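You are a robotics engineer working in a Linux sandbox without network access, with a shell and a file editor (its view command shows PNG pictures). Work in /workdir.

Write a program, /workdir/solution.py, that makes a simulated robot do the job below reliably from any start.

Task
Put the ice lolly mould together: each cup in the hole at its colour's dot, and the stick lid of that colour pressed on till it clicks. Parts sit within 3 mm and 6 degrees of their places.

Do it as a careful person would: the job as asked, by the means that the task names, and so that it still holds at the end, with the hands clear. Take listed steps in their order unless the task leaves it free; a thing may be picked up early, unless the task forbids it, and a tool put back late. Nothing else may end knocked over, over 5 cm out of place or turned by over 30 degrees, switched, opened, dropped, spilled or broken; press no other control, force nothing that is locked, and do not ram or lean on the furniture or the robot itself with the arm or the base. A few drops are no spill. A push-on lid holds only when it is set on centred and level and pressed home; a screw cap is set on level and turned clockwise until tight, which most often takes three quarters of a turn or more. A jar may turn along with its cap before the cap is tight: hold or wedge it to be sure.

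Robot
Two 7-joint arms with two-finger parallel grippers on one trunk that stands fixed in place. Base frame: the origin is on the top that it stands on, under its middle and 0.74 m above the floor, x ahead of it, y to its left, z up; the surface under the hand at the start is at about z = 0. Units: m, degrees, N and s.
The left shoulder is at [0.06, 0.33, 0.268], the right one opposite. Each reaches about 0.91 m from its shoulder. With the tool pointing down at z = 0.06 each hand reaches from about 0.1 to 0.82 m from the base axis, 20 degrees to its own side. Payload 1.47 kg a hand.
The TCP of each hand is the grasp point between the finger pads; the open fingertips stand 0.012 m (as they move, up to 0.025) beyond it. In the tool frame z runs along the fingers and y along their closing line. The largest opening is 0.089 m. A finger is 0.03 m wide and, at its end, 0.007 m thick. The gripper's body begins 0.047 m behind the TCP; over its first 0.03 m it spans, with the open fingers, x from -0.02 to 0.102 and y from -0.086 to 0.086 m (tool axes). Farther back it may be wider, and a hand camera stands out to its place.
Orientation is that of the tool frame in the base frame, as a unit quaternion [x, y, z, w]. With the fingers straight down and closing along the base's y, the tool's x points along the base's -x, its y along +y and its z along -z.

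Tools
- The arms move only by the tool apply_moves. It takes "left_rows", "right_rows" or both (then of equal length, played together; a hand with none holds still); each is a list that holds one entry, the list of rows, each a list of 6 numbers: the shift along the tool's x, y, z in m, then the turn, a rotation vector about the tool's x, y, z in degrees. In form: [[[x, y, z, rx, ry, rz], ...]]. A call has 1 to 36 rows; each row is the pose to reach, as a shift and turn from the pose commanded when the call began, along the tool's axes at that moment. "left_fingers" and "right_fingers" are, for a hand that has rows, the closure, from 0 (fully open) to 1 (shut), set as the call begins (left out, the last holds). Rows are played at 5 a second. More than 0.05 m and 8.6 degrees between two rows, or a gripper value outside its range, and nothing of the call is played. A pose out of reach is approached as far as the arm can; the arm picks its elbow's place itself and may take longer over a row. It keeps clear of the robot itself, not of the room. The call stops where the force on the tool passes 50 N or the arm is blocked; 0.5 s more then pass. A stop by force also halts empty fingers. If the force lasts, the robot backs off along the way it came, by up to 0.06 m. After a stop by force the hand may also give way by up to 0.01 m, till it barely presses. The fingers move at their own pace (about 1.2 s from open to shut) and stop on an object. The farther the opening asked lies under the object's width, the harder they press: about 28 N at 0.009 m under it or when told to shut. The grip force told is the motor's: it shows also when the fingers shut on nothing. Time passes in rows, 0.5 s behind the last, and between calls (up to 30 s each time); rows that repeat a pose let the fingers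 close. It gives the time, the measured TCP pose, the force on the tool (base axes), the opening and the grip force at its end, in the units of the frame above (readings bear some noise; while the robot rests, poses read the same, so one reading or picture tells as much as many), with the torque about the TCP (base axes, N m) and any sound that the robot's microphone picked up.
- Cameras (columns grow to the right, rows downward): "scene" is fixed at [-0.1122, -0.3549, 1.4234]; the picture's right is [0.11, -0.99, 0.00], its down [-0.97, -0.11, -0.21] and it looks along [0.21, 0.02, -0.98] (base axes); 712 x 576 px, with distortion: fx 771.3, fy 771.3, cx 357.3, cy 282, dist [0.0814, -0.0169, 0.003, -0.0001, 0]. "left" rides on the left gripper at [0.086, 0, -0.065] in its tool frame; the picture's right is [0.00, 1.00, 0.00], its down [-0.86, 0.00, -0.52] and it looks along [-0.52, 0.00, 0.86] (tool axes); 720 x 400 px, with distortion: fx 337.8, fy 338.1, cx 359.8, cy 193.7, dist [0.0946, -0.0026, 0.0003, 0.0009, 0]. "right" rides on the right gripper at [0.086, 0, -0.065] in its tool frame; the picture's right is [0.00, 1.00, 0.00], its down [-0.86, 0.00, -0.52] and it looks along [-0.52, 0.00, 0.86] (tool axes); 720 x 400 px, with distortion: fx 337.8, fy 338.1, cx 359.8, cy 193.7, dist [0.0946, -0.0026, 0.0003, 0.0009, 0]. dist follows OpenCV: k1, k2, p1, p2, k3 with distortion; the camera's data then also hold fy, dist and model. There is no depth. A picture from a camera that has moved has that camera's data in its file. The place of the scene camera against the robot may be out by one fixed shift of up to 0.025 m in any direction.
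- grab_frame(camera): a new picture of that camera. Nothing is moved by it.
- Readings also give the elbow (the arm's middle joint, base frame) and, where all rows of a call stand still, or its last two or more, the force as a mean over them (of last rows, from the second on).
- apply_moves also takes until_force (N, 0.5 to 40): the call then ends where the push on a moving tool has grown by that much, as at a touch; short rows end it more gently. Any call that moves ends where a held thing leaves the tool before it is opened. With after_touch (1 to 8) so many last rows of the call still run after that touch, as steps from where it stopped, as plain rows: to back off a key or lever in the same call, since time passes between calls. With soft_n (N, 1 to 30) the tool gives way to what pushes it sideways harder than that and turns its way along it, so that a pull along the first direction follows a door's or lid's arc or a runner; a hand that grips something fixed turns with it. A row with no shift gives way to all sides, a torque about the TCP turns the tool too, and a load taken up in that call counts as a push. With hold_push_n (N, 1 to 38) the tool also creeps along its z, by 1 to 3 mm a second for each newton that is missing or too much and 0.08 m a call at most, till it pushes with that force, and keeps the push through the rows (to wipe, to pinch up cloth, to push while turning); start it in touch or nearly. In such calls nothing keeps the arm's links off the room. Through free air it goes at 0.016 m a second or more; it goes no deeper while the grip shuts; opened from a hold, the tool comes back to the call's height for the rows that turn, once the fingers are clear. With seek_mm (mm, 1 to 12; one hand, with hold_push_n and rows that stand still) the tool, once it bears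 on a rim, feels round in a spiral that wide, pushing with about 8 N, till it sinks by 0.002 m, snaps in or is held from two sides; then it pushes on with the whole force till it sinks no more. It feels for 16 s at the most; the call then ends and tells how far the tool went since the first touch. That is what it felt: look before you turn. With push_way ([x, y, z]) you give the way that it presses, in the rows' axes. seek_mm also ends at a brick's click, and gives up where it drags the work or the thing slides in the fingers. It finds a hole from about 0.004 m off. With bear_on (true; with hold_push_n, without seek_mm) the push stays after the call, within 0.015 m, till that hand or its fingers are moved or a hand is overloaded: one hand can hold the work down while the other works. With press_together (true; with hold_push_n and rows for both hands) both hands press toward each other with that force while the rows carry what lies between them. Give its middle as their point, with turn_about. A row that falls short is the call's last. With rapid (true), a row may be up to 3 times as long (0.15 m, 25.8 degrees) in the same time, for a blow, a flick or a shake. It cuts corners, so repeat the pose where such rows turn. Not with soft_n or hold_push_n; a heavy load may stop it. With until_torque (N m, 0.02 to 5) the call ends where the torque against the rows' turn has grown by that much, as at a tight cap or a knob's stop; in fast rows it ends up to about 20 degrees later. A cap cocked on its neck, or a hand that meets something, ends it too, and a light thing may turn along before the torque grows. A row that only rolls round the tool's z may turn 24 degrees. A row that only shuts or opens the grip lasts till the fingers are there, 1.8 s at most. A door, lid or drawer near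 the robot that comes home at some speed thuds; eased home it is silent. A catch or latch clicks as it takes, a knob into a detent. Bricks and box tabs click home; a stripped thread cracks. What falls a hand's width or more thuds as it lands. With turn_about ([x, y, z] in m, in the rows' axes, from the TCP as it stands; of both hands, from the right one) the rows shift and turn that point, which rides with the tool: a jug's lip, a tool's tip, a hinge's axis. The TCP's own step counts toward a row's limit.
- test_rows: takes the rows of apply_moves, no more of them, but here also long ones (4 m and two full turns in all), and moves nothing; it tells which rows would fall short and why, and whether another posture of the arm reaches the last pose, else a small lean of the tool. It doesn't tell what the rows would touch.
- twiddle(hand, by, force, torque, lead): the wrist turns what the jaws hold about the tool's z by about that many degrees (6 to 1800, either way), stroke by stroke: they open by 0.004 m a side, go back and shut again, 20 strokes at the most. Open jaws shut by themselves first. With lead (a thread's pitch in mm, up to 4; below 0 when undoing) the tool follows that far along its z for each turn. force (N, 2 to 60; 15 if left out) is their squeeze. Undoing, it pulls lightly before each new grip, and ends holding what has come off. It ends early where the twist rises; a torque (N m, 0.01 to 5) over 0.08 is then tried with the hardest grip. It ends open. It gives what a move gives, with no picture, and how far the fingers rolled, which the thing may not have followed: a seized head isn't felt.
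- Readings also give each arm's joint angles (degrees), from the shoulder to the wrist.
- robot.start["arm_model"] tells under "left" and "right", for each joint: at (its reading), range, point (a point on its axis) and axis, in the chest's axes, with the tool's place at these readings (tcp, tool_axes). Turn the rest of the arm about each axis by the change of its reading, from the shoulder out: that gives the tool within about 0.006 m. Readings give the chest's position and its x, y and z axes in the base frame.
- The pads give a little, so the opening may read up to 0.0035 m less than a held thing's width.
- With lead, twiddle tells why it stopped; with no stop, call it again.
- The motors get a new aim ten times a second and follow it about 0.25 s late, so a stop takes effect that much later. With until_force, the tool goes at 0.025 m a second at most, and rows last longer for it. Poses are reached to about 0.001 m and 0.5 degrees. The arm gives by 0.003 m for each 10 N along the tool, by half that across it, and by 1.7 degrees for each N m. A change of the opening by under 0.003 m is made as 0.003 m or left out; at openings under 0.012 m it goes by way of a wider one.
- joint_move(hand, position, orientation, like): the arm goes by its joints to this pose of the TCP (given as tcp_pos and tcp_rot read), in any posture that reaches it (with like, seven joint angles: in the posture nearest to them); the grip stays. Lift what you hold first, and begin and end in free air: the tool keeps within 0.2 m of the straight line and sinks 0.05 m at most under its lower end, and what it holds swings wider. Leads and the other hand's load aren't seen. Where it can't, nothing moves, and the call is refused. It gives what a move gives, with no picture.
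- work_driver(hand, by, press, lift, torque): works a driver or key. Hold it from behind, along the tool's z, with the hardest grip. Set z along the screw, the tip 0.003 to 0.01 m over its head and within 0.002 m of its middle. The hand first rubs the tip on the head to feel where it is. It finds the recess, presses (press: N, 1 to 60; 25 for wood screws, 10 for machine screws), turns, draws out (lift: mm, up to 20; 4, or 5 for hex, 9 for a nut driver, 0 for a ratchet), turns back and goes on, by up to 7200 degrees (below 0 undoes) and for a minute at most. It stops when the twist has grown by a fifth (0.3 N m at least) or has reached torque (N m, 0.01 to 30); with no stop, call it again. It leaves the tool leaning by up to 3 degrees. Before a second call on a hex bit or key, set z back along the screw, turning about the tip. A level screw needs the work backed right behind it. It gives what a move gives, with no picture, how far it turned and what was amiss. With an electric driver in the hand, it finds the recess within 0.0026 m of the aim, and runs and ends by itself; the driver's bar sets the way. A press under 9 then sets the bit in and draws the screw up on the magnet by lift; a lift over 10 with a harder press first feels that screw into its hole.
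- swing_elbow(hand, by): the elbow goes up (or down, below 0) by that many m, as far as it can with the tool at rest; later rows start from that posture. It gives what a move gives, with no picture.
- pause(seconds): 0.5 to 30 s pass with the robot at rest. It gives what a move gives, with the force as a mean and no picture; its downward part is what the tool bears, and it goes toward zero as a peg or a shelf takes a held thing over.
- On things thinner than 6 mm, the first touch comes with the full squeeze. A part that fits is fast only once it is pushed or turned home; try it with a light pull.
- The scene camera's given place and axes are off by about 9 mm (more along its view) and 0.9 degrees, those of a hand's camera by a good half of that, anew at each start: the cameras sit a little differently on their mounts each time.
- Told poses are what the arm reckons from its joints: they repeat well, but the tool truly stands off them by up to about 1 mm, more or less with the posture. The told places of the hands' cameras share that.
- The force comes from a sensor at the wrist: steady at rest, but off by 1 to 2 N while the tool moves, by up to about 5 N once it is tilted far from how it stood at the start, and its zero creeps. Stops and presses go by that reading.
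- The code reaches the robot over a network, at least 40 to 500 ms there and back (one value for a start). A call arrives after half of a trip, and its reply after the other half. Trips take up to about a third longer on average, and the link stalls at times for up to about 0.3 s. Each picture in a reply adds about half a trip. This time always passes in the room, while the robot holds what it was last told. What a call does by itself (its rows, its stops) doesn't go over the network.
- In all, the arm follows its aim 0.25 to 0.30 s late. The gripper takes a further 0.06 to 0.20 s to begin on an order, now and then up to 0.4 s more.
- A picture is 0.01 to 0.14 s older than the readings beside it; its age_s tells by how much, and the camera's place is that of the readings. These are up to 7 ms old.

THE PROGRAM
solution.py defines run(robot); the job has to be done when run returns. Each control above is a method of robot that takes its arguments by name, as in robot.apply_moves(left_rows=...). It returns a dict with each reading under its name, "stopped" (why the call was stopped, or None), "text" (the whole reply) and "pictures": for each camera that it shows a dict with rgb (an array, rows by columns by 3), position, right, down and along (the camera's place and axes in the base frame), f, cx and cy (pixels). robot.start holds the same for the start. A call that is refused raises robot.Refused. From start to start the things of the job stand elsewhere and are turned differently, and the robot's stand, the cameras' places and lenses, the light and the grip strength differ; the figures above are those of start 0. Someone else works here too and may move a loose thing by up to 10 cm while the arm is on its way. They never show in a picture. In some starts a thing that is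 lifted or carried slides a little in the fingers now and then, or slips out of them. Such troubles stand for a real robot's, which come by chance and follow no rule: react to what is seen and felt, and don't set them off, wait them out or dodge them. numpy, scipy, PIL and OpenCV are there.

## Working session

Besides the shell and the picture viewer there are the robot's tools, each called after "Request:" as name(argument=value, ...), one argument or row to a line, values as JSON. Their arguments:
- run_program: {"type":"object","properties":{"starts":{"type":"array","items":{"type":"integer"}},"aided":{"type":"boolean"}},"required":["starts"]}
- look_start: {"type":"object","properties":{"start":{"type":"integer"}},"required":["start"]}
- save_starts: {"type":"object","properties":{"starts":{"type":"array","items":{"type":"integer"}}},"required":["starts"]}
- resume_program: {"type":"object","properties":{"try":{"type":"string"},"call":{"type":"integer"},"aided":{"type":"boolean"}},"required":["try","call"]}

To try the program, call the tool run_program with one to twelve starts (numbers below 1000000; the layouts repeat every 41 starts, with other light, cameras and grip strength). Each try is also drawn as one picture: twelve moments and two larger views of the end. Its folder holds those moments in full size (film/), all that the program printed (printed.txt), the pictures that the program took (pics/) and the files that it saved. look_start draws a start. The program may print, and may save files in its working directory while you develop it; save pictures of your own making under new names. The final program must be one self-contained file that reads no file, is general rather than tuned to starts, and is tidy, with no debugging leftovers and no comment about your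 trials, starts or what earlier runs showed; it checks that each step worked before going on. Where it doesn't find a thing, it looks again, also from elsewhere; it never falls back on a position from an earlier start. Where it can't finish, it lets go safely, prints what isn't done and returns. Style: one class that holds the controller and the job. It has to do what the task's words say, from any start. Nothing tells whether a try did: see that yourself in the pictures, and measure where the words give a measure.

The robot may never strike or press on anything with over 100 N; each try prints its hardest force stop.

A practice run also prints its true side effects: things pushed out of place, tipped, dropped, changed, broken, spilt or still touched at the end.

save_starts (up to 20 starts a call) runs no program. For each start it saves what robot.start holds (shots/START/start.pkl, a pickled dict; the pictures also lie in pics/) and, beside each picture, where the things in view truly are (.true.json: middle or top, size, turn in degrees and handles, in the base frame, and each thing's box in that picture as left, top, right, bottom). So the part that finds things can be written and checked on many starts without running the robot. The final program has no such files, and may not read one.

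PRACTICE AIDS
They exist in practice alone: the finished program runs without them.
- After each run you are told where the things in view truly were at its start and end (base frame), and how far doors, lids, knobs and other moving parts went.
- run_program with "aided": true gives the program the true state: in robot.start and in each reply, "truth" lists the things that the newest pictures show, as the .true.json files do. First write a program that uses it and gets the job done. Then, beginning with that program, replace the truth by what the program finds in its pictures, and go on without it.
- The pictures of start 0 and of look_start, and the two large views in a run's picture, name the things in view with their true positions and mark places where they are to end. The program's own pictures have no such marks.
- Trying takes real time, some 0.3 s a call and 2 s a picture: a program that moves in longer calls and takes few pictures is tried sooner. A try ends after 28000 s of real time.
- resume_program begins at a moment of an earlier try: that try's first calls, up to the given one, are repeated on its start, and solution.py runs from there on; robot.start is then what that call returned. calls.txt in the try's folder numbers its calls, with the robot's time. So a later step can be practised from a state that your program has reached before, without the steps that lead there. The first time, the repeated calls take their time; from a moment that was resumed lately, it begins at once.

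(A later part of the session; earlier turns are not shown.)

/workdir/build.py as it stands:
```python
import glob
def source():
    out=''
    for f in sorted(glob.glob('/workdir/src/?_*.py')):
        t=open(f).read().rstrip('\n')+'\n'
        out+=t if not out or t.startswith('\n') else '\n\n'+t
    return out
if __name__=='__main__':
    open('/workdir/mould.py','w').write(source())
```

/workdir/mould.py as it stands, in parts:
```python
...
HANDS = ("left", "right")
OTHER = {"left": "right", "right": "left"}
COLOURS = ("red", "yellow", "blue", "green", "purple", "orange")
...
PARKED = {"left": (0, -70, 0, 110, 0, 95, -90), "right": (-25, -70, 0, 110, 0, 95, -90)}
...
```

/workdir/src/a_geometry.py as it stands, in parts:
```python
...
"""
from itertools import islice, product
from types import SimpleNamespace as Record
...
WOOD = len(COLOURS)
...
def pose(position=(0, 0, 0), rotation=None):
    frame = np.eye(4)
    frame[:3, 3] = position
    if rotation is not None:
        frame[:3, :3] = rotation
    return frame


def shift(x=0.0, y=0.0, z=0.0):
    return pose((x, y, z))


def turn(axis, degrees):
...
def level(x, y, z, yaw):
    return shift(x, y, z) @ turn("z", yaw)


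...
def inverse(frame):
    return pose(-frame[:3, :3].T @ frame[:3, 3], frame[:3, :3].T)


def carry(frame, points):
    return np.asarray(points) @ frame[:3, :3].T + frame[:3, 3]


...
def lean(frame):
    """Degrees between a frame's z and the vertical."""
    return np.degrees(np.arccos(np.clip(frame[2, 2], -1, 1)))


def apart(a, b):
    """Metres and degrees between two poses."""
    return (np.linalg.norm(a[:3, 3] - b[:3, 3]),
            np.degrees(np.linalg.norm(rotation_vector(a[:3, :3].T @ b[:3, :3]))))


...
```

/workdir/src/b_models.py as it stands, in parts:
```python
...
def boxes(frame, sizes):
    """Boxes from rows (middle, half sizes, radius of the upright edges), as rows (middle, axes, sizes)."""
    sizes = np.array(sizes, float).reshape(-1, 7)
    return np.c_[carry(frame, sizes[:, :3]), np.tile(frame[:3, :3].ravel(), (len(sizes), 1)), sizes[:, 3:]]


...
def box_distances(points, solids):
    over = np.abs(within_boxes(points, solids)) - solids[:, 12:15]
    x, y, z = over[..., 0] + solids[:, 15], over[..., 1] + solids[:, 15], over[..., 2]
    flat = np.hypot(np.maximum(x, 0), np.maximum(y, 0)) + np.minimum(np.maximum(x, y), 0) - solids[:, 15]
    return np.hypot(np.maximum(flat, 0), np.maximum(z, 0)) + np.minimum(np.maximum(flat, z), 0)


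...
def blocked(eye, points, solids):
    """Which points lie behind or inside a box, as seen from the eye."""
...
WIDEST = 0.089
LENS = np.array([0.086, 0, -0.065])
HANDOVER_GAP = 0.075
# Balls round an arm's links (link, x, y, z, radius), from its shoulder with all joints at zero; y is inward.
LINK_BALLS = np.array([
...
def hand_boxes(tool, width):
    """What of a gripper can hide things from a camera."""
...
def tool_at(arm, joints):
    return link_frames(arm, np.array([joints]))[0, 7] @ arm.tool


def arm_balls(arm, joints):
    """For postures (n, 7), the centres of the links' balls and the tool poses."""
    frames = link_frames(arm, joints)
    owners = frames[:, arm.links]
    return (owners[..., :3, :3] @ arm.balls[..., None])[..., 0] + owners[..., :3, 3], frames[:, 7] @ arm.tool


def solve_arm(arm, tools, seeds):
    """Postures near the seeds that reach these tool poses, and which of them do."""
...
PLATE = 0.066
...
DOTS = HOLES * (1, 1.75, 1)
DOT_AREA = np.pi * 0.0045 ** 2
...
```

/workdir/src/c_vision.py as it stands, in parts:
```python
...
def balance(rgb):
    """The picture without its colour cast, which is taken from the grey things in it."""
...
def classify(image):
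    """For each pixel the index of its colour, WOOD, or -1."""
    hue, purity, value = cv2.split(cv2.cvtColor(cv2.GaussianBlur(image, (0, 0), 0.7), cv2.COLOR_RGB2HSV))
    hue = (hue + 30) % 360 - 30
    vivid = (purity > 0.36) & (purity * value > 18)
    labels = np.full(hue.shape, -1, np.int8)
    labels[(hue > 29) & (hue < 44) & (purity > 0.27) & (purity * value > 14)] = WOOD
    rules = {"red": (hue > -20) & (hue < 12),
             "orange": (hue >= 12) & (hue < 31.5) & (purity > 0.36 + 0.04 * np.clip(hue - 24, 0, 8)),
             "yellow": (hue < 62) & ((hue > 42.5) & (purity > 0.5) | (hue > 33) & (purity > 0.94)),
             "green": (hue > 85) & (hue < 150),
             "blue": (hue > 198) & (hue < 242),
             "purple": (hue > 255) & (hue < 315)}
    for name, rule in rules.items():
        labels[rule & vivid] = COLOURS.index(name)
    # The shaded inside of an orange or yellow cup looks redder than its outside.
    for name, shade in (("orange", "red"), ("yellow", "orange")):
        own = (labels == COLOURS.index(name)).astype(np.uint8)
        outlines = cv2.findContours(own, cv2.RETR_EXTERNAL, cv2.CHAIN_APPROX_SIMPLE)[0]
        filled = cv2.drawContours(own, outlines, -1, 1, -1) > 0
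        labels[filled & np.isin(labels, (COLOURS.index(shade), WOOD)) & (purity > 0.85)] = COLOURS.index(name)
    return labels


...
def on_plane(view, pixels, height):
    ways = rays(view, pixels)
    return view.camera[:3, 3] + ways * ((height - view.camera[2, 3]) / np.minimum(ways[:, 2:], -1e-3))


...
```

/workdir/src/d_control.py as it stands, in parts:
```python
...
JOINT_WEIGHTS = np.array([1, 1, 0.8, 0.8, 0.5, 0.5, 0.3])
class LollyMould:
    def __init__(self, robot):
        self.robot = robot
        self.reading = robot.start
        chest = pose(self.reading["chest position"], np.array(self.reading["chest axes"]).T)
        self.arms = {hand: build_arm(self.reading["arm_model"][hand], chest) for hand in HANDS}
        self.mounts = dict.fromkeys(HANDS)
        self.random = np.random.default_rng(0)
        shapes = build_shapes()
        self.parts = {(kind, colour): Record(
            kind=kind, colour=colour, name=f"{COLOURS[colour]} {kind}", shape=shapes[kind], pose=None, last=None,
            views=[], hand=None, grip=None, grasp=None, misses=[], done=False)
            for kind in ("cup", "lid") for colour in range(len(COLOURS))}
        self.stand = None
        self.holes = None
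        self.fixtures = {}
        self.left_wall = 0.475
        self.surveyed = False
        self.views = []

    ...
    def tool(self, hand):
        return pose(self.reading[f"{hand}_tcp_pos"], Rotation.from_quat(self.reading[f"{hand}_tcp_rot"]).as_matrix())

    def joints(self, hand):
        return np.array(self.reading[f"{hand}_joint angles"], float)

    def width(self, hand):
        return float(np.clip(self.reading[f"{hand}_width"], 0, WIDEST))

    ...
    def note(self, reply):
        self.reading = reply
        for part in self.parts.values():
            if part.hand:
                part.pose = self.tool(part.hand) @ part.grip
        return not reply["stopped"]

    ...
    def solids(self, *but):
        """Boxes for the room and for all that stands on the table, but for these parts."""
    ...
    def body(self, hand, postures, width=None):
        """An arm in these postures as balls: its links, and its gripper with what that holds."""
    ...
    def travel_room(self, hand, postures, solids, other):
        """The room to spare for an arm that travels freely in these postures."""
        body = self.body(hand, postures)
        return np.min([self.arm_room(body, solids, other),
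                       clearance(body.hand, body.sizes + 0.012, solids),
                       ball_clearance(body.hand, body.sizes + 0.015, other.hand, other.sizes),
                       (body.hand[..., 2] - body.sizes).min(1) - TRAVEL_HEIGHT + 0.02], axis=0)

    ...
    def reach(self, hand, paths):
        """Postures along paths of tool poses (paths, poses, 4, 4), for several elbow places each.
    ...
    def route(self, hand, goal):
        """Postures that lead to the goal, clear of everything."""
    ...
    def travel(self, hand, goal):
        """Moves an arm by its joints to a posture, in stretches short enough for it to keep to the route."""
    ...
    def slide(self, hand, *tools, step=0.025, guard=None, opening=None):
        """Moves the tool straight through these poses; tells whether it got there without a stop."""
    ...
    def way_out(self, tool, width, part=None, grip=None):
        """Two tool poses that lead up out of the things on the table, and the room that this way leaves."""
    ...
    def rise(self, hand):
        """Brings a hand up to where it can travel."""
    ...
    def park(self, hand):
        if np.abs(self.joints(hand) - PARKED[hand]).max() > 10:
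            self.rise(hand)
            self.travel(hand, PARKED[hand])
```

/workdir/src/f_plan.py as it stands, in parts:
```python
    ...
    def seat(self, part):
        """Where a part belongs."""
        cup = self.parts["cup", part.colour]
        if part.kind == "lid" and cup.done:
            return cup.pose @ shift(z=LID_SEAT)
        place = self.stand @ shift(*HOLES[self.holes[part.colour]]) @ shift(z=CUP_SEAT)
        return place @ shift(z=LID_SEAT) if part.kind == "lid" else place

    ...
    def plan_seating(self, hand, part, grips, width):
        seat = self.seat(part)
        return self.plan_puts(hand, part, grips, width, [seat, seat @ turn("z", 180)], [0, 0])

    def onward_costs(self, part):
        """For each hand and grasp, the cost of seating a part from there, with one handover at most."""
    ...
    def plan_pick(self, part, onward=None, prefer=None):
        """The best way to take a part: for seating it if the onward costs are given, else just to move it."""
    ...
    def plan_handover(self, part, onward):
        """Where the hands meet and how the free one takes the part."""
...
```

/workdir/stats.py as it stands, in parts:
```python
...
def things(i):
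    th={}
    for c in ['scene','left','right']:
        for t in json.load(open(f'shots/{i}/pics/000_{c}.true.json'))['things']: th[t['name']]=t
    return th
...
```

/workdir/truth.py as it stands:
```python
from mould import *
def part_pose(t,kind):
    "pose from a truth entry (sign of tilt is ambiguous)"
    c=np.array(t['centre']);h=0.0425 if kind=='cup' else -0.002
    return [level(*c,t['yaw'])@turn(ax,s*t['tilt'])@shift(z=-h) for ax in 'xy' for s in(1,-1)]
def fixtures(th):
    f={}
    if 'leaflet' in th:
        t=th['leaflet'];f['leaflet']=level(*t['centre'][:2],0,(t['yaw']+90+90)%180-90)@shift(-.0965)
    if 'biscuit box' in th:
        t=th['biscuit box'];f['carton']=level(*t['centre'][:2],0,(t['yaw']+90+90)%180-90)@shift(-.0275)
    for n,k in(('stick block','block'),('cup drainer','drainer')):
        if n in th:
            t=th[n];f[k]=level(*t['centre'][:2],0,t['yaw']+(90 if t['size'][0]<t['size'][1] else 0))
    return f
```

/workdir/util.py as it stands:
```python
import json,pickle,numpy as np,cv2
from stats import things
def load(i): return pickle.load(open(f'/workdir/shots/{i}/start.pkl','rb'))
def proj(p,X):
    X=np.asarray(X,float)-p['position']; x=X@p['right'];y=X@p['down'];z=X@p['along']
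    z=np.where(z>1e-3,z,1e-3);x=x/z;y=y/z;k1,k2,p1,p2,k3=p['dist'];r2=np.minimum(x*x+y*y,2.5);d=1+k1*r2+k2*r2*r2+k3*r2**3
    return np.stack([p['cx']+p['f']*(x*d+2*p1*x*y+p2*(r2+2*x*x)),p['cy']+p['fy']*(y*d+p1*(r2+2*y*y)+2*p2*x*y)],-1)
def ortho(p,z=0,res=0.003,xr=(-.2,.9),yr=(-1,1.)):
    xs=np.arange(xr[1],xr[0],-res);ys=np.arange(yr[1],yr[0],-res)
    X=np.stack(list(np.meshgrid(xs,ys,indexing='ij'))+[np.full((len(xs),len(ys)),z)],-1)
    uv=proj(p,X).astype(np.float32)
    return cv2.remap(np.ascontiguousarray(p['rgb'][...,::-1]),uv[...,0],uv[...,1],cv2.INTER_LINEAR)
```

```bash
cd /workdir; cat > offplan.py <<'EOF'
import sys,time,os
os.environ['OMP_NUM_THREADS']='1';os.environ['OPENBLAS_NUM_THREADS']='1'
from truth import *
from stats import things
from util import load
np.set_printoptions(precision=2,suppress=True,linewidth=170)
class Fake:
    def __init__(s,i): s.start=load(i)
def setq(m,h,q,w=None):
    T=tool_at(m.arms[h],q);r=dict(m.reading);r[h+'_joint angles']=list(q);r[h+'_tcp_pos']=T[:3,3];r[h+'_tcp_rot']=Rotation.from_matrix(T[:3,:3]).as_quat();r['stopped']=None
    if w is not None:r[h+'_width']=w
    m.note(r)
def go(m,h,q,log):
    t=time.time();r=m.route(h,q);log.append('r%d%s'%(len(r)-1,'(%.0fs)'%(time.time()-t) if time.time()-t>1 else ''));setq(m,h,q)
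def world(i):
    m=LollyMould(Fake(i));th=things(i);m.fixtures=fixtures(th);t=th['lolly stand'];m.stand=level(*t['centre'][:2],0,t['yaw']);m.holes=list(range(6))
    ys=[]
    for (k,c),p in m.parts.items():
        t=th.get(COLOURS[c]+(' lolly cup' if k=='cup' else ' stick lid'))
        if not t: continue
        ys.append(t['centre'][1])
        c=part_pose(t,k);c=c[2:] if t['tilt']==114 else c[:2]
        S=m.solids(p);p.pose=max(c,key=lambda T:min(box_distances(carry(T,p.shape.skin),S[S[:,2]>0]).min(),.002)+1e-6*m.random.random())
    m.left_wall=max(.485,max(ys)+.16)
    return m
for i in map(int,sys.argv[1:]):
    t0=time.time();m=world(i);out=[];log=[]
    for h in HANDS[::-1]:
        try: go(m,h,PARKED[h],log)
        except RuntimeError as e: out.append('park '+str(e))
    for h in HANDS: setq(m,h,PARKED[h])
    for p in m.parts.values():
        if p.pose is None: continue
        try:
            on=m.onward_costs(p);pk=m.plan_pick(p,on);h=pk.hand
            s='%s %s:%s@%.0f c%.1f'%(p.name,h[0],pk.grasp.site,180-lean(pk.path[0]),pk.cost)
            setq(m,h,m.joints(h),pk.opening);go(m,h,pk.above,log)
            p.hand=h;p.grip=inverse(pk.grasp.tool);p.grasp=pk.grasp
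            top=m.way_out(pk.path[0],pk.grasp.width,p,p.grip)[0][1];q,ok=solve_arm(m.arms[h],top[None],pk.above[None]);setq(m,h,q[0],pk.grasp.width)
            for n in range(4):
                put=next(m.plan_seating(p.hand,p,[p.grip],p.grasp.width),None) if p.grasp.final else None
                if put:break
                ho=m.plan_handover(p,on);g=p.hand;t=OTHER[g];s+=' >%s:%s'%(t[0],ho.grasp.site)
                go(m,g,ho.meet,log);setq(m,t,m.joints(t),ho.grasp.width+.02);go(m,t,ho.wait,log)
                W=p.pose;p.hand=t;p.grasp=ho.grasp;p.grip=inverse(ho.grasp.tool)
                q,ok=solve_arm(m.arms[t],(W@ho.grasp.tool)[None],ho.wait[None]);setq(m,t,q[0],ho.grasp.width)
                q,ok=solve_arm(m.arms[g],(m.tool(g)@shift(z=-.075))[None],ho.meet[None]);setq(m,g,q[0])
                go(m,g,PARKED[g],log)
            h=p.hand;go(m,h,put.above,log);p.hand=None;p.pose=put.target;p.done=True
            if pk.cost>3.6 or s.count('>')>1 or(pk.cost>2 and '>' not in s): out.append(s)
        except RuntimeError as e:
            out.append('FAIL %s %s %s'%(p.name,e,p.pose[:3,3]));p.hand=None;p.pose=m.seat(p)
        for h in HANDS: setq(m,h,PARKED[h])
    print(i,'%.0fs'%(time.time()-t0),'; '.join(out),'|',' '.join(l for l in log if l not in('r1','r2')),flush=True)
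EOF
python build.py; timeout 500 python offplan.py 0 3 5
```

```text
0 9s  | 
3 8s green lid r:edges@18 c4.0 >l:handle | 
5 9s  | r3
```

```bash
cd /workdir; (timeout 570 python offplan.py $(seq 0 2 40) > /tmp/a.txt 2>&1 &) ; timeout 570 python offplan.py $(seq 1 2 39) > /tmp/b.txt 2>&1; sleep 15; cat /tmp/a.txt /tmp/b.txt | sort -n
```

```text
0 9s  | 
1 8s  | r3
2 8s FAIL green lid no hand gets at the green lid [ 0.18 -0.32  0.02] | 
3 8s green lid r:edges@18 c4.0 >l:handle | 
4 7s  | 
5 9s  | r3
6 7s  | r3
7 9s  | r3 r3
8 8s blue lid r:stick@48 c4.4 >l:handle | r3
9 9s  | 
10 9s  | 
11 7s  | 
12 7s  | 
13 8s  | 
14 11s blue lid r:handle@45 c4.5 >l:skirt >r:handle | r3
15 11s  | 
16 11s  | r3
17 8s FAIL orange lid no hand gets at the orange lid [ 0.31 -0.23  0.03] | 
18 9s blue lid r:handle@60 c4.4 >l:skirt >r:handle | r3
19 8s  | 
20 8s FAIL orange lid no hand gets at the orange lid [ 0.24 -0.18  0.02] | r3
21 8s  | 
22 8s  | 
23 9s  | r3
24 8s  | r3
25 11s blue lid r:stick@12 c4.2 >l:handle | 
26 9s yellow cup l:neck@30 c2.3 | 
27 10s  | 
28 9s yellow cup l:neck@30 c2.5; orange cup l:neck@30 c2.3 | 
29 10s  | 
30 10s  | r3
31 8s FAIL blue lid no hand gets at the blue lid [ 0.13 -0.23  0.02] | 
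32 7s FAIL green lid no hand gets at the green lid [ 0.1  -0.03  0.02] | 
33 10s  | 
34 8s  | 
35 9s  | 
36 10s  | r3
37 10s blue lid r:skirt@33 c3.7 >l:handle | r3
38 8s  | 
39 9s  | 
40 8s  | 
```

```bash
cd /workdir; python - <<'EOF'
s=open('/workdir/src/c_vision.py').read()
old=s[s.index('    vivid = (purity'):s.index('    rules = {')]
new='''    chroma = purity * value
    vivid = chroma > np.where(hue < 70, 0.36 * value + 14, 0.3 * value + 7)
    labels = np.full(hue.shape, -1, np.int8)
    labels[(hue > 29) & (hue < 44) & (chroma > 0.2 * value + 14)] = WOOD
'''
s=s.replace(old,new)
s=s.rstrip('\n')+'''


def patches(view, colour, least):
    """The connected patches of a colour, each as its pixels."""
    count, numbers, stats, _ = cv2.connectedComponentsWithStats((view.labels == colour).astype(np.uint8))
    for k in range(1, count):
        left, top, columns, rows, area = stats[k]
        if area >= least:
            yield np.argwhere(numbers[top:top + rows, left:left + columns] == k)[:, ::-1] + (left, top)


def pixel_area(view, pixel, height):
    """The area that one pixel covers on a level plane."""
    corner, across, down = on_plane(view, pixel + np.array([(0, 0), (1, 0), (0, 1)]), height)
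    return abs(np.cross(across - corner, down - corner)[2])


def find_dots(view):
    """The colours and pixels of all small round patches that could be the stand's dots."""
    found = []
    for colour in range(len(COLOURS)):
        for pixels in patches(view, colour, 8):
            (left, top), (right, bottom) = pixels.min(0) - 3, pixels.max(0) + 4
            if min(left, top) < 0 or bottom > view.labels.shape[0] or right > view.labels.shape[1]:
                continue
            area = pixel_area(view, pixels.mean(0), PLATE) / DOT_AREA
            if not 0.25 < area * len(pixels) < 1.8:
                continue
            window = view.image[top:bottom, left:right]
            tint = window - window.mean(2, keepdims=True)
            rim = np.median(np.vstack([tint[0], tint[-1], tint[:, 0], tint[:, -1]]), axis=0)
            own = np.zeros(tint.shape[:2], np.uint8)
            own[pixels[:, 1] - top, pixels[:, 0] - left] = 1
            strength = (tint - rim) @ (tint[own > 0].mean(0) - rim)
            share = np.clip(strength / np.percentile(strength[own > 0], 70) - 0.15, 0, 0.7) / 0.7
            share *= cv2.dilate(own, np.ones((5, 5), np.uint8))
            moments = cv2.moments(share.astype(np.float32))
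            if moments["m00"] > 0:
                middle = np.array([moments["m10"], moments["m01"]]) / moments["m00"] + (left, top)
                spread = np.linalg.eigvalsh(np.cov(on_plane(view, pixels, PLATE)[:, :2].T))
                found.append(Record(colour=colour, pixel=middle, size=area * moments["m00"],
                                    whole=0.72 < area * moments["m00"] < 1.35 and spread[0] > 0.55 * spread[1]))
    return [dot for dot in found if 0.4 < dot.size < 1.7]


def align(model, points):
    """The level pose that lays the model's points on these."""
    a, b = (model - model.mean(0))[:, :2] @ (1, 1j), (points - points.mean(0))[:, :2] @ (1, 1j)
    frame = turn("z", np.degrees(np.angle(np.vdot(a, b))))
    return shift(*(points.mean(0) - carry(frame, model.mean(0)))[:2]) @ frame


def match_stand(view, holes=None):
    """The stand's pose from the pattern of its dots, and the dot at each hole; holes gives each colour's hole."""
    dots = view.dots
    if len(dots) < 2:
        return None, {}
    points = on_plane(view, [dot.pixel for dot in dots], PLATE)
    allowed = np.array([[holes is None or holes[dot.colour] == hole for dot in dots] for hole in range(len(DOTS))])
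    best = np.inf, None, {}
    for (i, j), (a, b) in product(combinations(range(len(dots)), 2), permutations(range(len(DOTS)), 2)):
        if allowed[a, i] and allowed[b, j] and dots[i].colour != dots[j].colour and abs(
                np.linalg.norm(points[i] - points[j]) / np.linalg.norm(DOTS[a] - DOTS[b]) - 1) < 0.07:
            frame = align(DOTS[[a, b]], points[[i, j]])
            gaps = np.where(allowed, np.linalg.norm(carry(frame, DOTS)[:, None] - points, axis=2), np.inf)
            pairs = {hole: k for hole, k in enumerate(gaps.argmin(1)) if gaps[hole, k] < 0.008}
            misfit = np.minimum(gaps.min(1), 0.016).sum()
            if len({dots[k].colour for k in pairs.values()}) == len(pairs) > 1 and misfit < best[0]:
                frame = align(DOTS[list(pairs)], points[list(pairs.values())])
                best = misfit, frame, {hole: dots[k] for hole, k in pairs.items()}
    return best[1:]
'''
open('/workdir/src/c_vision.py','w').write(s)
s=open('/workdir/src/a_geometry.py').read()
s=s.replace('from itertools import islice, product','from itertools import combinations, islice, permutations, product')
open('/workdir/src/a_geometry.py','w').write(s)
s=open('/workdir/src/d_control.py').read()
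s=s.replace('self.mounts = dict.fromkeys(HANDS)','self.mounts = {hand: pose() for hand in HANDS}')
open('/workdir/src/d_control.py','w').write(s)
EOF
cat > src/e_sight.py <<'EOF'

    # ------------------------------------------------------------ pictures

    def screens(self, hand, tool=None, posture=None):
        """Boxes for the robot itself, as it hides things from this hand's camera."""
        found = []
        for side in HANDS:
            arm, own = self.arms[side], side == hand and tool is not None
            links = arm_balls(arm, np.array([posture if own else self.joints(side)]))[0][0]
            sizes = np.c_[links, np.outer(arm.radii, (1, 1, 0.85, 0.9))]
            found += [boxes(pose(), sizes[arm.links < 6] if side == hand else sizes),
                      hand_boxes(tool if own else self.tool(side), self.width(side))]
        return np.vstack(found)

    def snap(self, hand):
        picture = self.robot.grab_frame(camera=hand)["pictures"][hand]
        axes = Rotation.from_matrix(np.c_[picture["right"], picture["down"], picture["along"]]).as_matrix()
        view = Record(hand=hand, told=pose(picture["position"], axes), image=balance(picture["rgb"]),
                      focal=np.array([picture["f"], picture.get("fy", picture["f"])]),
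                      middle=np.array([picture["cx"], picture["cy"]]), screens=self.screens(hand),
                      dist=np.array(picture.get("dist", np.zeros(5)), float), tool=self.tool(hand))
        view.camera = view.told @ self.mounts[hand]
        view.labels = classify(view.image)
        view.dots = find_dots(view)
        self.views = self.views[-24:] + [view]
        return view

    def viewpoints(self, hand, points, distance, yaws, pitches):
        """Postures from which a hand's camera looks at one of these points from this far, with their costs."""
        aims = list(product(points, yaws, pitches))
        tools = np.array([level(*point, yaw) @ turn("y", 180 + pitch) @ turn("y", -LENS_TILT) @ shift(z=-distance)
                          @ turn("y", LENS_TILT) @ shift(*-LENS) for point, yaw, pitch in aims])
        index, postures, strains = self.reach(hand, tools[:, None])
        costs = strains + 0.003 * np.linalg.norm((postures[:, 0] - self.joints(hand)) * JOINT_WEIGHTS, axis=1)
        order = np.argsort(costs)
        solids, other = self.solids(), self.body(OTHER[hand], self.joints(OTHER[hand]))
        found = {}
        for _ in range(3):
            firsts = order[np.unique(index[order], return_index=True)[1]]
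            if len(firsts):
                free = firsts[self.travel_room(hand, postures[firsts, 0], solids, other) > 0.004]
                found.update({index[k]: k for k in free})
                order = order[~np.isin(order, firsts) & ~np.isin(index[order], list(found))]
        return [Record(posture=postures[k, 0], tool=tools[number], yaw=aims[number][1], pitch=aims[number][2],
                       cost=costs[k]) for number, k in found.items()]

    def in_sight(self, hand, spot, points):
        """Which of the points a camera would show from a viewpoint."""
        camera = spot.tool @ shift(*LENS) @ turn("y", -LENS_TILT)
        x, y, depth = carry(inverse(camera), points).T
        shown = (np.abs(x) < 0.5 * depth) & (np.abs(y) < 0.9 * depth) & (np.hypot(y, depth) < 0.62)
        if shown.any():
            screens = np.vstack([self.screens(hand, spot.tool, spot.posture), self.solids(*self.parts.values())])
            shown[shown] = ~blocked(camera[:3, 3], points[shown], screens)
        return shown

    def sweep(self, hand, points, worth, distance, least):
        """Takes pictures of the points of the table that are worth most, and lowers their worth."""
        self.park(OTHER[hand])
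        self.rise(hand)
        while worth.sum() > least:
            targets = self.random.choice(len(points), min(16, (worth > 0).sum()), False, worth / worth.sum())
            spots = self.viewpoints(hand, np.clip(points[targets], (0.05, -0.7, 0), (0.5, 0.6, 1)), distance,
                                    (-15, 15, 90, 180, -90), (25, 5))
            shown = [self.in_sight(hand, spot, points) for spot in spots]
            gains = [worth[seen].sum() / (1 + 0.5 * spot.cost) for spot, seen in zip(spots, shown)]
            if not spots or max(gains) < least:
                return
            best = int(np.argmax(gains))
            worth[shown[best]] *= 0.15
            self.travel(hand, spots[best].posture)
            yield self.snap(hand)

    def calibrate(self, hand):
        """Finds how a camera really sits on its hand, from pictures of the stand's dots from several sides."""
        self.park(OTHER[hand])
        middle = carry(self.stand, (0, 0, PLATE))
        spots = self.viewpoints(hand, [middle], 0.25, range(-180, 180, 20), (28, 10, -8))
        spots = [spot for spot in spots if self.in_sight(hand, spot, carry(self.stand, DOTS)).sum() >= 5]
        used, views = [], []
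        while len(used) < min(5, len(spots)):
            spot = max(spots, key=lambda spot: min(
                [min(apart(spot.tool, other.tool)[1], 100) + 1.5 * abs(spot.pitch - other.pitch) for other in used],
                default=0) - 25 * spot.cost)
            used.append(spot)
        for spot in sorted(used, key=lambda spot: spot.posture[6]):
            self.travel(hand, spot.posture)
            views.append(self.snap(hand))
        return views
EOF
python - <<'EOF'
s=open('/workdir/src/b_models.py').read()
s=s.replace('''LENS = np.array([0.086, 0, -0.065])
''','''LENS = np.array([0.086, 0, -0.065])
LENS_TILT = 31.3
''')
open('/workdir/src/b_models.py','w').write(s)
EOF
cat > dev.py <<'EOF'
"development harness: logs every call, for replay"
import os,sys,pickle,time,traceback
sys.path.insert(0,'/workdir')
import numpy as np,cv2
np.set_printoptions(precision=4,suppress=True,linewidth=170)
def pack(r):
    r=dict(r)
    if r.get('pictures'): r['pictures']={c:{**p,'rgb':cv2.imencode('.png',p['rgb'],[cv2.IMWRITE_PNG_COMPRESSION,1])[1]} for c,p in r['pictures'].items()}
    return r
def unpack(r):
    r=dict(r)
    if r.get('pictures'): r['pictures']={c:{**p,'rgb':cv2.imdecode(p['rgb'],1)} for c,p in r['pictures'].items()}
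    return r
class Tap:
    def __init__(s,robot):
        s._r=robot;s.start=robot.start;s.Refused=robot.Refused;s._f=open('log.pkl','wb');s.n=0;s.truth={};s.spent=0
        s._put('start',{},robot.start)
    def _put(s,name,kw,r):
        if isinstance(r,dict):
            for t in r.get('truth') or []: s.truth[t['name']]=t
        pickle.dump((name,kw,pack(r) if isinstance(r,dict) else r),s._f);s._f.flush()
    def __getattr__(s,name):
        def call(**kw):
            s.n+=1;t=time.time()
            try: r=getattr(s._r,name)(**kw)
            except s.Refused as e: s._put(name,kw,str(e));raise
            finally: s.spent+=time.time()-t
            s._put(name,kw,r);return r
        return call
def read(path):
    out=[]
    with open(path,'rb') as f:
        while True:
            try: out.append(pickle.load(f))
            except (EOFError,pickle.UnpicklingError): return out
class End(BaseException): pass
class Replay:
    class Refused(Exception): pass
    def __init__(s,path,strict=True):
        s.log=read(path);s.start=unpack(s.log[0][2]);s.n=0;s.truth={};s.strict=strict
    def __getattr__(s,name):
        def call(**kw):
            s.n+=1
            if s.n>=len(s.log): raise End('end of log')
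            n,k,r=s.log[s.n]
            if n!=name: raise End(f'diverged at {s.n}: {name} for {n}')
            if isinstance(r,str): raise s.Refused(r)
            for t in r.get('truth') or []: s.truth[t['name']]=t
            return unpack(r)
        return call
EOF
cat > solution.py <<'EOF'
import sys;sys.path.insert(0,'/workdir')
from dev import *
from truth import *
def run(robot):
    t0=time.time();r=Tap(robot);m=LollyMould(r)
    for h in HANDS: m.slide(h,shift(z=max(0,.36-m.tool(h)[2,3]))@m.tool(h),step=.04)
    pts=np.array(list(product(np.arange(-.04,.63,.04),np.arange(-.8,.7,.04),[.03])))
    worth=np.where(pts[:,0]<.1,.3,1.)
    for h,sg in (('right',-1),('left',1)):
        w=worth*(pts[:,1]*sg>-.1);w0=w.copy()
        for v in m.sweep(h,pts,w,.43,25): print(h,v.camera[:3,3],v.camera[:3,2],round(w.sum()),len(match_stand(v)[1]),r.n)
        worth=np.where(w0>0,w,worth)
    m.fixtures=fixtures(r.truth);t=r.truth['lolly stand'];m.stand=level(*t['centre'][:2],0,t['yaw'])
    for h in HANDS:
        print(h,[len(match_stand(v)[1]) for v in m.calibrate(h)])
    print('real',time.time()-t0,r.spent,'calls',r.n,'sim',m.reading['time_s'])
EOF
python build.py; cat > /tmp/t.py <<'EOF'
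import sys;sys.path.insert(0,'/workdir');sys.argv=sys.argv[:1]
exec(open('/workdir/offplan.py').read())
m=world(3);m.left_wall=.475;m.fixtures={}
for h in HANDS: setq(m,h,PARKED[h])
t=time.time()
sp=m.viewpoints('right',[(.3,-.3,0),(.4,0,0)],.43,(-15,15,90,180,-90),(25,5));print(time.time()-t)
for s in sp: print(s.yaw,s.pitch,s.posture,s.cost,(s.tool@shift(*LENS))[:3,3],s.tool[:3,2],(s.tool@turn('y',-LENS_TILT))[:3,2])
EOF
python /tmp/t.py
```

```text
0.014042377471923828
-15 25 [  37.49  -29.35  -28.58  122.71   -1.52  105.68 -150.4 ] 0.3599835723099832 [ 0.25 -0.29  0.43] [-0.41  0.11 -0.91] [ 0.11 -0.03 -0.99]
-15 5 [  20.16  -64.49   -0.68  146.76    2.29  101.83 -144.74] 0.17746843540027185 [ 0.12 -0.25  0.39] [-0.08  0.02 -1.  ] [ 0.43 -0.11 -0.9 ]
15 25 [-48.23 -35.8   42.13 121.08  10.95 109.25 150.07] 0.46194280692106443 [ 0.25 -0.31  0.43] [-0.41 -0.11 -0.91] [ 0.11  0.03 -0.99]
15 5 [-30.29 -70.02  14.07 146.51  10.37 106.55 141.79] 0.30755553579995387 [ 0.12 -0.35  0.39] [-0.08 -0.02 -1.  ] [ 0.43  0.11 -0.9 ]
90 25 [ 24.59 -39.7    4.04 135.25 -19.57  96.03 117.34] 0.3195743122369778 [ 0.3  -0.35  0.43] [-0.   -0.42 -0.91] [ 0.    0.11 -0.99]
90 5 [-15.28 -46.5    0.86 141.13  -4.24  84.12  75.69] 0.19616107177614125 [ 0.3  -0.49  0.39] [-0.   -0.09 -1.  ] [ 0.    0.44 -0.9 ]
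180 25 [ 10.66 -72.6    0.59 155.61  -4.24  72.45  11.34] 0.19249033709608804 [ 0.35 -0.3   0.43] [ 0.42 -0.   -0.91] [-0.11  0.   -0.99]
180 5 [  5.1  -29.06   0.06 131.36  -0.44  72.73   5.25] 0.18640582767391314 [ 0.49 -0.3   0.39] [ 0.09 -0.   -1.  ] [-0.44  0.   -0.9 ]
-90 25 [ -11.95  -45.23   -4.11  139.3    21.23   92.37 -105.03] 0.17425633964492915 [ 0.3  -0.25  0.43] [-0.    0.42 -0.91] [ 0.   -0.11 -0.99]
-90 5 [ 27.62 -42.08  -0.72 139.04   4.02  80.78 -63.51] 0.20549875909689844 [ 0.3  -0.11  0.39] [-0.    0.09 -1.  ] [ 0.   -0.44 -0.9 ]
-15 25 [  31.81   12.46    2.35   84.78   18.39   99.21 -130.51] 0.356156894936874 [0.35 0.01 0.43] [-0.41  0.11 -0.91] [ 0.11 -0.03 -0.99]
-15 5 [  54.52   -8.65   -0.07  112.08    4.77   78.37 -111.61] 0.3129261243976858 [0.22 0.05 0.39] [-0.08  0.02 -1.  ] [ 0.43 -0.11 -0.9 ]
15 25 [  36.97   21.1     1.95   71.46    9.77  110.24 -154.56] 0.3765432886010504 [ 0.35 -0.01  0.43] [-0.41 -0.11 -0.91] [ 0.11  0.03 -0.99]
15 5 [  50.71  -15.65   -0.2   118.39    2.88   81.35 -145.03] 0.2919690357425799 [ 0.22 -0.05  0.39] [-0.08 -0.02 -1.  ] [ 0.43  0.11 -0.9 ]
90 25 [ 54.59  16.71  -2.38  78.36 -14.83 104.66 140.91] 0.45675191091751854 [ 0.4  -0.05  0.43] [-0.   -0.42 -0.91] [ 0.    0.11 -0.99]
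90 5 [ 34.99 -12.14   0.19 115.32  -4.11  79.73 125.99] 0.3268332302218645 [ 0.4  -0.19  0.39] [-0.   -0.09 -1.  ] [ 0.    0.44 -0.9 ]
180 25 [ 52.02 -14.     0.63 120.73 -22.75  59.54  61.91] 0.37200259365303606 [ 0.45 -0.    0.43] [ 0.42 -0.   -0.91] [-0.11  0.   -0.99]
180 5 [37.92 12.45 -0.52 88.52 -3.02 75.08 38.07] 0.345274111427896 [ 0.59 -0.    0.39] [ 0.09 -0.   -1.  ] [-0.44  0.   -0.9 ]
-90 25 [ 35.94 -13.54  -0.58 120.13  23.19  60.44 -63.92] 0.30786353448612436 [0.4  0.05 0.43] [-0.    0.42 -0.91] [ 0.   -0.11 -0.99]
-90 5 [ 50.59  12.1    0.54  88.96   3.13  75.07 -39.6 ] 0.3513839827100483 [0.4  0.19 0.39] [-0.    0.09 -1.  ] [ 0.   -0.44 -0.9 ]
```

```bash
cd /workdir; python - <<'EOF'
s=open('/workdir/src/d_control.py').read()
s=s.replace('''        self.left_wall = 0.475
''','''        left = self.body("left", self.joints("left"))
        self.left_wall = max(0.48, (left.links[0, :, 1] + left.radii).max() + 0.015, left.hand[0, :, 1].max() + 0.05)
''')
open('/workdir/src/d_control.py','w').write(s)
EOF
python build.py
```

```text
(no output)
```

Request:
run_program(
  starts=[0,17],
  aided=true,
)

```text
start 0: the program crashed; ended at 22 s after 13 calls; force stops 0; side effects: none; picture: runs/008_start0/film.png
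truly, at the start (base frame, m): lolly stand middle [0.326, -0.311, 0.033], turned -56.0 degrees; red lolly cup middle [0.205, -0.097, 0.048], turned -89.0 degrees; yellow lolly cup middle [0.172, 0.085, 0.043], turned 8.0 degrees; blue lolly cup middle [0.274, -0.01, 0.048], turned -89.0 degrees; green lolly cup middle [0.373, -0.052, 0.043], turned 28.0 degrees; purple lolly cup middle [0.318, 0.103, 0.043], turned 136.0 degrees; orange lolly cup middle [0.135, -0.098, 0.048], turned -89.0 degrees; red stick lid middle [0.456, -0.554, 0.02], turned 117.0 degrees; yellow stick lid middle [0.284, -0.71, 0.02], turned 66.0 degrees; blue stick lid middle [0.079, -0.591, 0.02], turned 132.0 degrees; green stick lid middle [0.022, -0.482, 0.02], turned -141.0 degrees; purple stick lid middle [0.354, -0.635, 0.054], turned -10.0 degrees; orange stick lid middle [0.29, -0.507, 0.054], turned -90.0 degrees; leaflet middle [0.579, -0.313, 0.133], turned -96.0 degrees; biscuit box middle [0.65, 0.23, 0.055], turned -82.0 degrees; cup drainer middle [0.205, -0.054, 0.012], turned -89.0 degrees
truly, at the end (base frame, m): lolly stand middle [0.326, -0.311, 0.033], turned -56.0 degrees; red lolly cup middle [0.205, -0.097, 0.048], turned -89.0 degrees; yellow lolly cup middle [0.172, 0.085, 0.043], turned 8.0 degrees; blue lolly cup middle [0.274, -0.01, 0.048], turned -89.0 degrees; green lolly cup middle [0.373, -0.052, 0.043], turned 28.0 degrees; purple lolly cup middle [0.318, 0.103, 0.043], turned 136.0 degrees; orange lolly cup middle [0.135, -0.098, 0.048], turned -89.0 degrees; red stick lid middle [0.456, -0.554, 0.02], turned 117.0 degrees; yellow stick lid middle [0.284, -0.71, 0.02], turned 66.0 degrees; blue stick lid middle [0.079, -0.591, 0.02], turned 132.0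 degrees; green stick lid middle [0.022, -0.482, 0.02], turned -141.0 degrees; purple stick lid middle [0.354, -0.635, 0.054], turned -10.0 degrees; orange stick lid middle [0.29, -0.507, 0.054], turned -90.0 degrees
right [ 0.5111 -0.52    0.416 ] [-0.4393  0.0001 -0.8984] 206 6 8
right [0.2351 0.0114 0.4585] [ 0.1039 -0.0268 -0.9942] 144 3 11
Traceback (most recent call last):
  File "solution.py", line 11, in run
    for v in m.sweep(h,pts,w,.43,25): print(h,v.camera[:3,3],v.camera[:3,2],round(w.sum()),len(match_stand(v)[1]),r.n)
             ~~~~~~~^^^^^^^^^^^^^^^^
  File "/workdir/mould.py", line 936, in sweep
    self.park(OTHER[hand])
    ~~~~~~~~~^^^^^^^^^^^^^
  File "/workdir/mould.py", line 877, in park
    self.travel(hand, PARKED[hand])
    ~~~~~~~~~~~^^^^^^^^^^^^^^^^^^^^
  File "/workdir/mould.py", line 799, in travel
    raise RuntimeError(f"the {hand} arm refused a move: {refusal}") from None
RuntimeError: the right arm refused a move: it found no way there; nothing moved

start 17: the program crashed; ended at 27 s after 16 calls; force stops 0; side effects: none; picture: runs/008_start17/film.png
truly, at the start (base frame, m): lolly stand middle [0.284, -0.177, 0.033], turned -173.0 degrees; red lolly cup middle [0.29, 0.077, 0.048], turned -90.0 degrees; yellow lolly cup middle [0.149, 0.181, 0.043], turned 105.0 degrees; blue lolly cup middle [0.409, 0.198, 0.043], turned -77.0 degrees; green lolly cup middle [0.333, -0.025, 0.043], turned -108.0 degrees; purple lolly cup middle [0.298, 0.213, 0.043], turned 177.0 degrees; orange lolly cup middle [0.23, -0.019, 0.043], turned 166.0 degrees; red stick lid middle [0.489, -0.402, 0.02], turned -32.0 degrees; yellow stick lid middle [0.29, -0.443, 0.054], turned -90.0 degrees; blue stick lid middle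 [0.328, -0.567, 0.02], turned 170.0 degrees; green stick lid middle [0.22, -0.357, 0.054], turned -90.0 degrees; purple stick lid middle [0.4, -0.472, 0.052], turned -110.0 degrees; orange stick lid middle [0.309, -0.231, 0.035], turned -69.0 degrees; stick block middle [0.29, -0.4, 0.028], turned -90.0 degrees; cup drainer middle [0.29, 0.12, 0.012], turned -90.0 degrees; leaflet middle [0.592, -0.069, 0.133], turned -83.0 degrees
truly, at the end (base frame, m): lolly stand middle [0.284, -0.177, 0.033], turned -173.0 degrees; red lolly cup middle [0.29, 0.077, 0.048], turned -90.0 degrees; yellow lolly cup middle [0.149, 0.181, 0.043], turned 105.0 degrees; blue lolly cup middle [0.409, 0.198, 0.043], turned -77.0 degrees; green lolly cup middle [0.333, -0.025, 0.043], turned -108.0 degrees; purple lolly cup middle [0.298, 0.213, 0.043], turned 177.0 degrees; orange lolly cup middle [0.23, -0.019, 0.043], turned 166.0 degrees; red stick lid middle [0.489, -0.402, 0.02], turned -32.0 degrees; yellow stick lid middle [0.29, -0.443, 0.054], turned -90.0 degrees; blue stick lid middle [0.328, -0.567, 0.02], turned 170.0 degrees; green stick lid middle [0.22, -0.357, 0.054], turned -90.0 degrees; purple stick lid middle [0.4, -0.472, 0.052], turned -110.0 degrees; orange stick lid middle [0.309, -0.231, 0.035], turned -69.0 degrees
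right [ 0.2738 -0.5324  0.4585] [ 0.1098  0.0297 -0.9935] 207 4 6
right [ 0.4707 -0.0001  0.4168] [-0.4409 -0.0006 -0.8976] 148 6 9
right [ 0.1205 -0.8911  0.4168] [-0.0006  0.4388 -0.8986] 120 0 14
Traceback (most recent call last):
  File "solution.py", line 11, in run
    for v in m.sweep(h,pts,w,.43,25): print(h,v.camera[:3,3],v.camera[:3,2],round(w.sum()),len(match_stand(v)[1]),r.n)
             ~~~~~~~^^^^^^^^^^^^^^^^
  File "/workdir/mould.py", line 936, in sweep
    self.park(OTHER[hand])
    ~~~~~~~~~^^^^^^^^^^^^^
  File "/workdir/mould.py", line 877, in park
    self.travel(hand, PARKED[hand])
    ~~~~~~~~~~~^^^^^^^^^^^^^^^^^^^^
  File "/workdir/mould.py", line 799, in travel
    raise RuntimeError(f"the {hand} arm refused a move: {refusal}") from None
RuntimeError: the right arm refused a move: it found no way there; nothing moved
```

```bash
cd /workdir; cat > calls.py <<'EOF'
import sys
from dev import *
def show(path,a=0,b=10**6):
    for i,(n,k,r) in enumerate(read(path+'/log.pkl')):
        if not a<=i<=b: continue
        h=k.get('hand') or k.get('camera') or ('left' if 'left_rows' in k else 'right')
        if n=='grab_frame': print(i,'pic',h);continue
        s=''
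        if n=='joint_move': s='like %s pos %s'%(np.round(k['like']),np.round(k['position'],3))
        if n=='apply_moves': s='%d rows to %s %s'%(len(k[h+'_rows'][0]),np.round(np.array(k[h+'_rows'][0][-1])*[1e3,1e3,1e3,1,1,1],1),{x:round(y,2) for x,y in k.items() if 'rows' not in x and not isinstance(y,list)})
        if isinstance(r,str): print(i,n[:5],h,s,'REFUSED',r);continue
        if 'time_s' not in r or h+'_tcp_pos' not in r: print(i,n,r.get('text'));continue
        print(i,n[:5],h,s,'t',r['time_s'],'q',np.round(r[h+'_joint angles']) if n!='apply_moves' else '',r[h+'_tcp_pos'],'F',r[h+'_contact_force'],'w',r[h+'_width'],(r['stopped'] or '')[-50:],r.get('heard') or '')
if __name__=='__main__': show(sys.argv[1],*map(int,sys.argv[2:]))
EOF
python calls.py runs/008_start0; python calls.py runs/008_start17
```

```text
0 start right  t 0.0 q [-79. -15.  -8. 109.  -2.  86.  93.] [0.0685, -0.7308, 0.3708] F [0.0, 0.0, 0.0] w 0.0889  
1 apply left 4 rows to [  0.    0.  -97.4   0.    0.    0. ] {} t 1.8 q  [0.5117, -0.0302, 0.3604] F [0.0, 0.0, 0.1] w 0.0889  
2 apply right 2 rows to [0. 0. 0. 0. 0. 0.] {} t 2.8 q  [0.0685, -0.7308, 0.3707] F [0.0, 0.1, 0.0] w 0.0889  
3 joint left like [   3.  -16.    8.   83.   -1.  104. -102.] pos [0.422 0.255 0.537] t 4.5 q [   4.  -17.    7.   84.   -1.  103. -102.] [0.4209, 0.2561, 0.5373] F [-1.0, 0.6, -0.3] w 0.0889  
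4 joint left like [  1. -43.   4.  97.  -0.  99. -96.] pos [0.306 0.297 0.599] t 6.6 q [  3. -43.   4.  96.  -1. 100. -95.] [0.3068, 0.2964, 0.599] F [-0.2, 0.1, -0.4] w 0.0889  
5 joint left like [  0. -70.   0. 110.   0.  95. -90.] pos [0.192 0.33  0.609] t 10.6 q [-122.  -55.  -12.   99.   60.  151. -166.] [0.1913, 0.3301, 0.6092] F [-0.4, 0.2, -0.3] w 0.0889  
6 joint right like [-54. -15.  -4. 112.   0.  81.  32.] pos [ 0.278 -0.676  0.357] t 12.8 q [-53. -15.  -5. 112.   0.  81.  32.] [0.2781, -0.6761, 0.3569] F [0.1, 0.0, 0.0] w 0.0889  
7 joint right like [-28. -16.  -0. 115.   2.  76. -29.] pos [ 0.431 -0.52   0.343] t 14.8 q [-30. -16.   2. 115.   3.  76. -29.] [0.4309, -0.52, 0.3432] F [0.1, 0.0, 0.1] w 0.0889  
8 pic right
9 joint right like [  6. -11.   0. 109.  12.  86. -76.] pos [ 0.453 -0.231  0.348] t 17.2 q [  5. -11.   2. 109.  12.  86. -76.] [0.4534, -0.2308, 0.3471] F [0.1, -0.1, -0.1] w 0.0889  
10 joint right like [  43.   -6.   -1.  103.   21.   97. -122.] pos [ 0.283 -0.001  0.362] t 19.7 q [  39.   -6.    3.  103.   21.   97. -123.] [0.2841, -0.0015, 0.3621] F [0.4, -0.1, -0.3] w 0.0889  
11 pic right
12 joint right like [   7.  -38.    2.  106.   11.   96. -106.] pos [ 0.338 -0.238  0.516] t 21.6 q [   8.  -38.    1.  106.   10.   96. -106.] [0.3381, -0.2388, 0.5159] F [0.1, 0.1, 0.5] w 0.0889  
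13 joint right like [-25. -70.   0. 110.   0.  95. -90.] pos [ 0.179 -0.386  0.609] REFUSED it found no way there; nothing moved
0 start right  t 0.0 q [-63. -23.  31. 127.  12.  73. 142.] [0.3959, -0.5037, 0.2803] F [0.0, 0.0, 0.0] w 0.0888  
1 apply left 2 rows to [0. 0. 0. 0. 0. 0.] {} t 1.4 q  [0.3188, -0.0307, 0.3716] F [-0.1, 0.0, 0.0] w 0.0888  
2 apply right 3 rows to [  0.2   0.  -79.7   0.    0.    0. ] {} t 2.7 q  [0.3961, -0.5034, 0.3607] F [-0.1, 0.1, 0.0] w 0.0888  
3 joint left like [   9.  -37.   20.   91.  -10.   96. -147.] pos [0.317 0.181 0.617] t 4.2 q [  11.  -36.   19.   91.  -11.   96. -146.] [0.3171, 0.1815, 0.6173] F [0.4, 1.0, -0.5] w 0.0888  
4 joint left like [  0. -70.   0. 110.   0.  95. -90.] pos [0.192 0.33  0.609] t 7.7 q [-122.  -55.  -12.   99.   60.  152. -167.] [0.1923, 0.3303, 0.6093] F [0.6, 0.8, -0.7] w 0.0888  
5 joint right like [-25. -14.   2. 110. -15. 104. 140.] pos [ 0.323 -0.519  0.362] t 9.5 q [-26. -14.   2. 110. -15. 104. 140.] [0.3231, -0.5194, 0.3624] F [-0.1, 0.2, 0.0] w 0.0888  
6 pic right
7 joint right like [ 10. -10.   1. 107.  -9.  90.  94.] pos [ 0.453 -0.292  0.347] t 12.5 q [ 10. -10.   2. 107.  -9.  90.  94.] [0.4529, -0.2927, 0.3474] F [0.1, -0.1, -0.1] w 0.0888  
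8 joint right like [ 47.  -5.  -0. 105.  -4.  77.  47.] pos [ 0.391 -0.     0.343] t 14.4 q [ 44.  -5.   3. 105.  -3.  77.  47.] [0.3902, -0.0004, 0.3438] F [0.2, 0.0, 0.1] w 0.0888  
9 pic right
10 joint right like [ 12.  -5.   2. 104.  -3.  77.  37.] pos [ 0.519 -0.224  0.344] t 17.2 q [ 13.  -5.   1. 104.  -2.  77.  37.] [0.5181, -0.2224, 0.3434] F [0.2, -0.1, 0.0] w 0.0888  
11 joint right like [-19.  -4.   1. 104.  -2.  76.  27.] pos [ 0.51  -0.484  0.343] t 18.8 q [-17.  -4.  -1. 104.  -2.  76.  27.] [0.5092, -0.4843, 0.3435] F [0.4, -0.5, -0.1] w 0.0888  
12 joint right like [-51.  -4.   1. 103.  -1.  76.  17.] pos [ 0.362 -0.702  0.343] t 21.1 q [-47.  -4.  -3. 103.  -2.  76.  17.] [0.364, -0.7014, 0.343] F [0.1, -0.1, -0.1] w 0.0888  
13 joint right like [-83.  -3.  -0. 103.  -1.  75.   8.] pos [ 0.12  -0.811  0.343] t 23.4 q [-84.  -3.   1. 103.  -1.  75.   8.] [0.1203, -0.811, 0.3432] F [0.0, -0.2, 0.0] w 0.0888  
14 pic right
15 joint right like [-54. -37.   1. 106.  -0.  85. -41.] pos [ 0.258 -0.601  0.534] t 26.4 q [-56. -37.   2. 106.   1.  85. -42.] [0.2573, -0.6019, 0.5343] F [0.4, -0.3, -0.3] w 0.0888  
16 joint right like [-25. -70.   0. 110.   0.  95. -90.] pos [ 0.179 -0.386  0.609] REFUSED it found no way there; nothing moved
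```

```bash
cd /workdir; cat > solution.py <<'EOF'
import sys;sys.path.insert(0,'/workdir')
from dev import *
from truth import *
np.set_printoptions(precision=2,suppress=True,linewidth=170)
def run(robot):
    t0=time.time();r=Tap(robot);m=LollyMould(r)
    def jm(h,q):
        T=tool_at(m.arms[h],np.array(q,float));t=m.reading['time_s']
        try: m.note(r.joint_move(hand=h,position=T[:3,3].tolist(),like=list(map(float,q)),orientation=Rotation.from_matrix(T[:3,:3]).as_quat().tolist()))
        except r.Refused as e: print(q,T[:3,3],'REFUSED',e);return False
        print(q,T[:3,3],(m.joints(h)-q).round(),'%.1f'%(m.reading['time_s']-t),m.reading['stopped'] or '');return True
    h='right';home=[-25,-30,0,110,0,90,0]
    jm(h,home)
    for q in ([-25,-50,0,110,0,95,0],[-25,-60,0,110,0,95,0],[-25,-65,0,110,0,95,0],[-25,-70,0,110,0,95,0],[-25,-70,0,130,0,95,0],[-25,-70,0,150,0,95,0],[-25,-80,0,150,0,95,0],[-25,-90,0,150,0,115,0],
              [-25,-40,0,70,0,95,0],[-25,-20,0,40,0,95,0],[-60,-70,0,130,0,95,0],[0,-70,0,130,0,95,0],[20,-70,0,130,0,95,0],[-25,-30,50,110,0,90,0],[-25,-30,-50,110,0,90,0],[-25,-30,0,110,80,90,0],[-25,-30,0,110,0,10,0],[-25,-30,0,110,0,-30,0],[-25,-30,0,110,0,140,0],[-25,-30,0,110,0,90,168],
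              [-25,-50,0,168,0,65,0],[-25,-60,0,172,0,68,0],[-25,-60,0,175,0,65,0],[-25,-70,0,172,0,78,0],[-25,-80,0,172,0,88,0]):
        ok=jm(h,q)
        if ok and np.abs(m.joints(h)-q).max()>10: jm(h,home)
EOF
```

```text
(no output)
```

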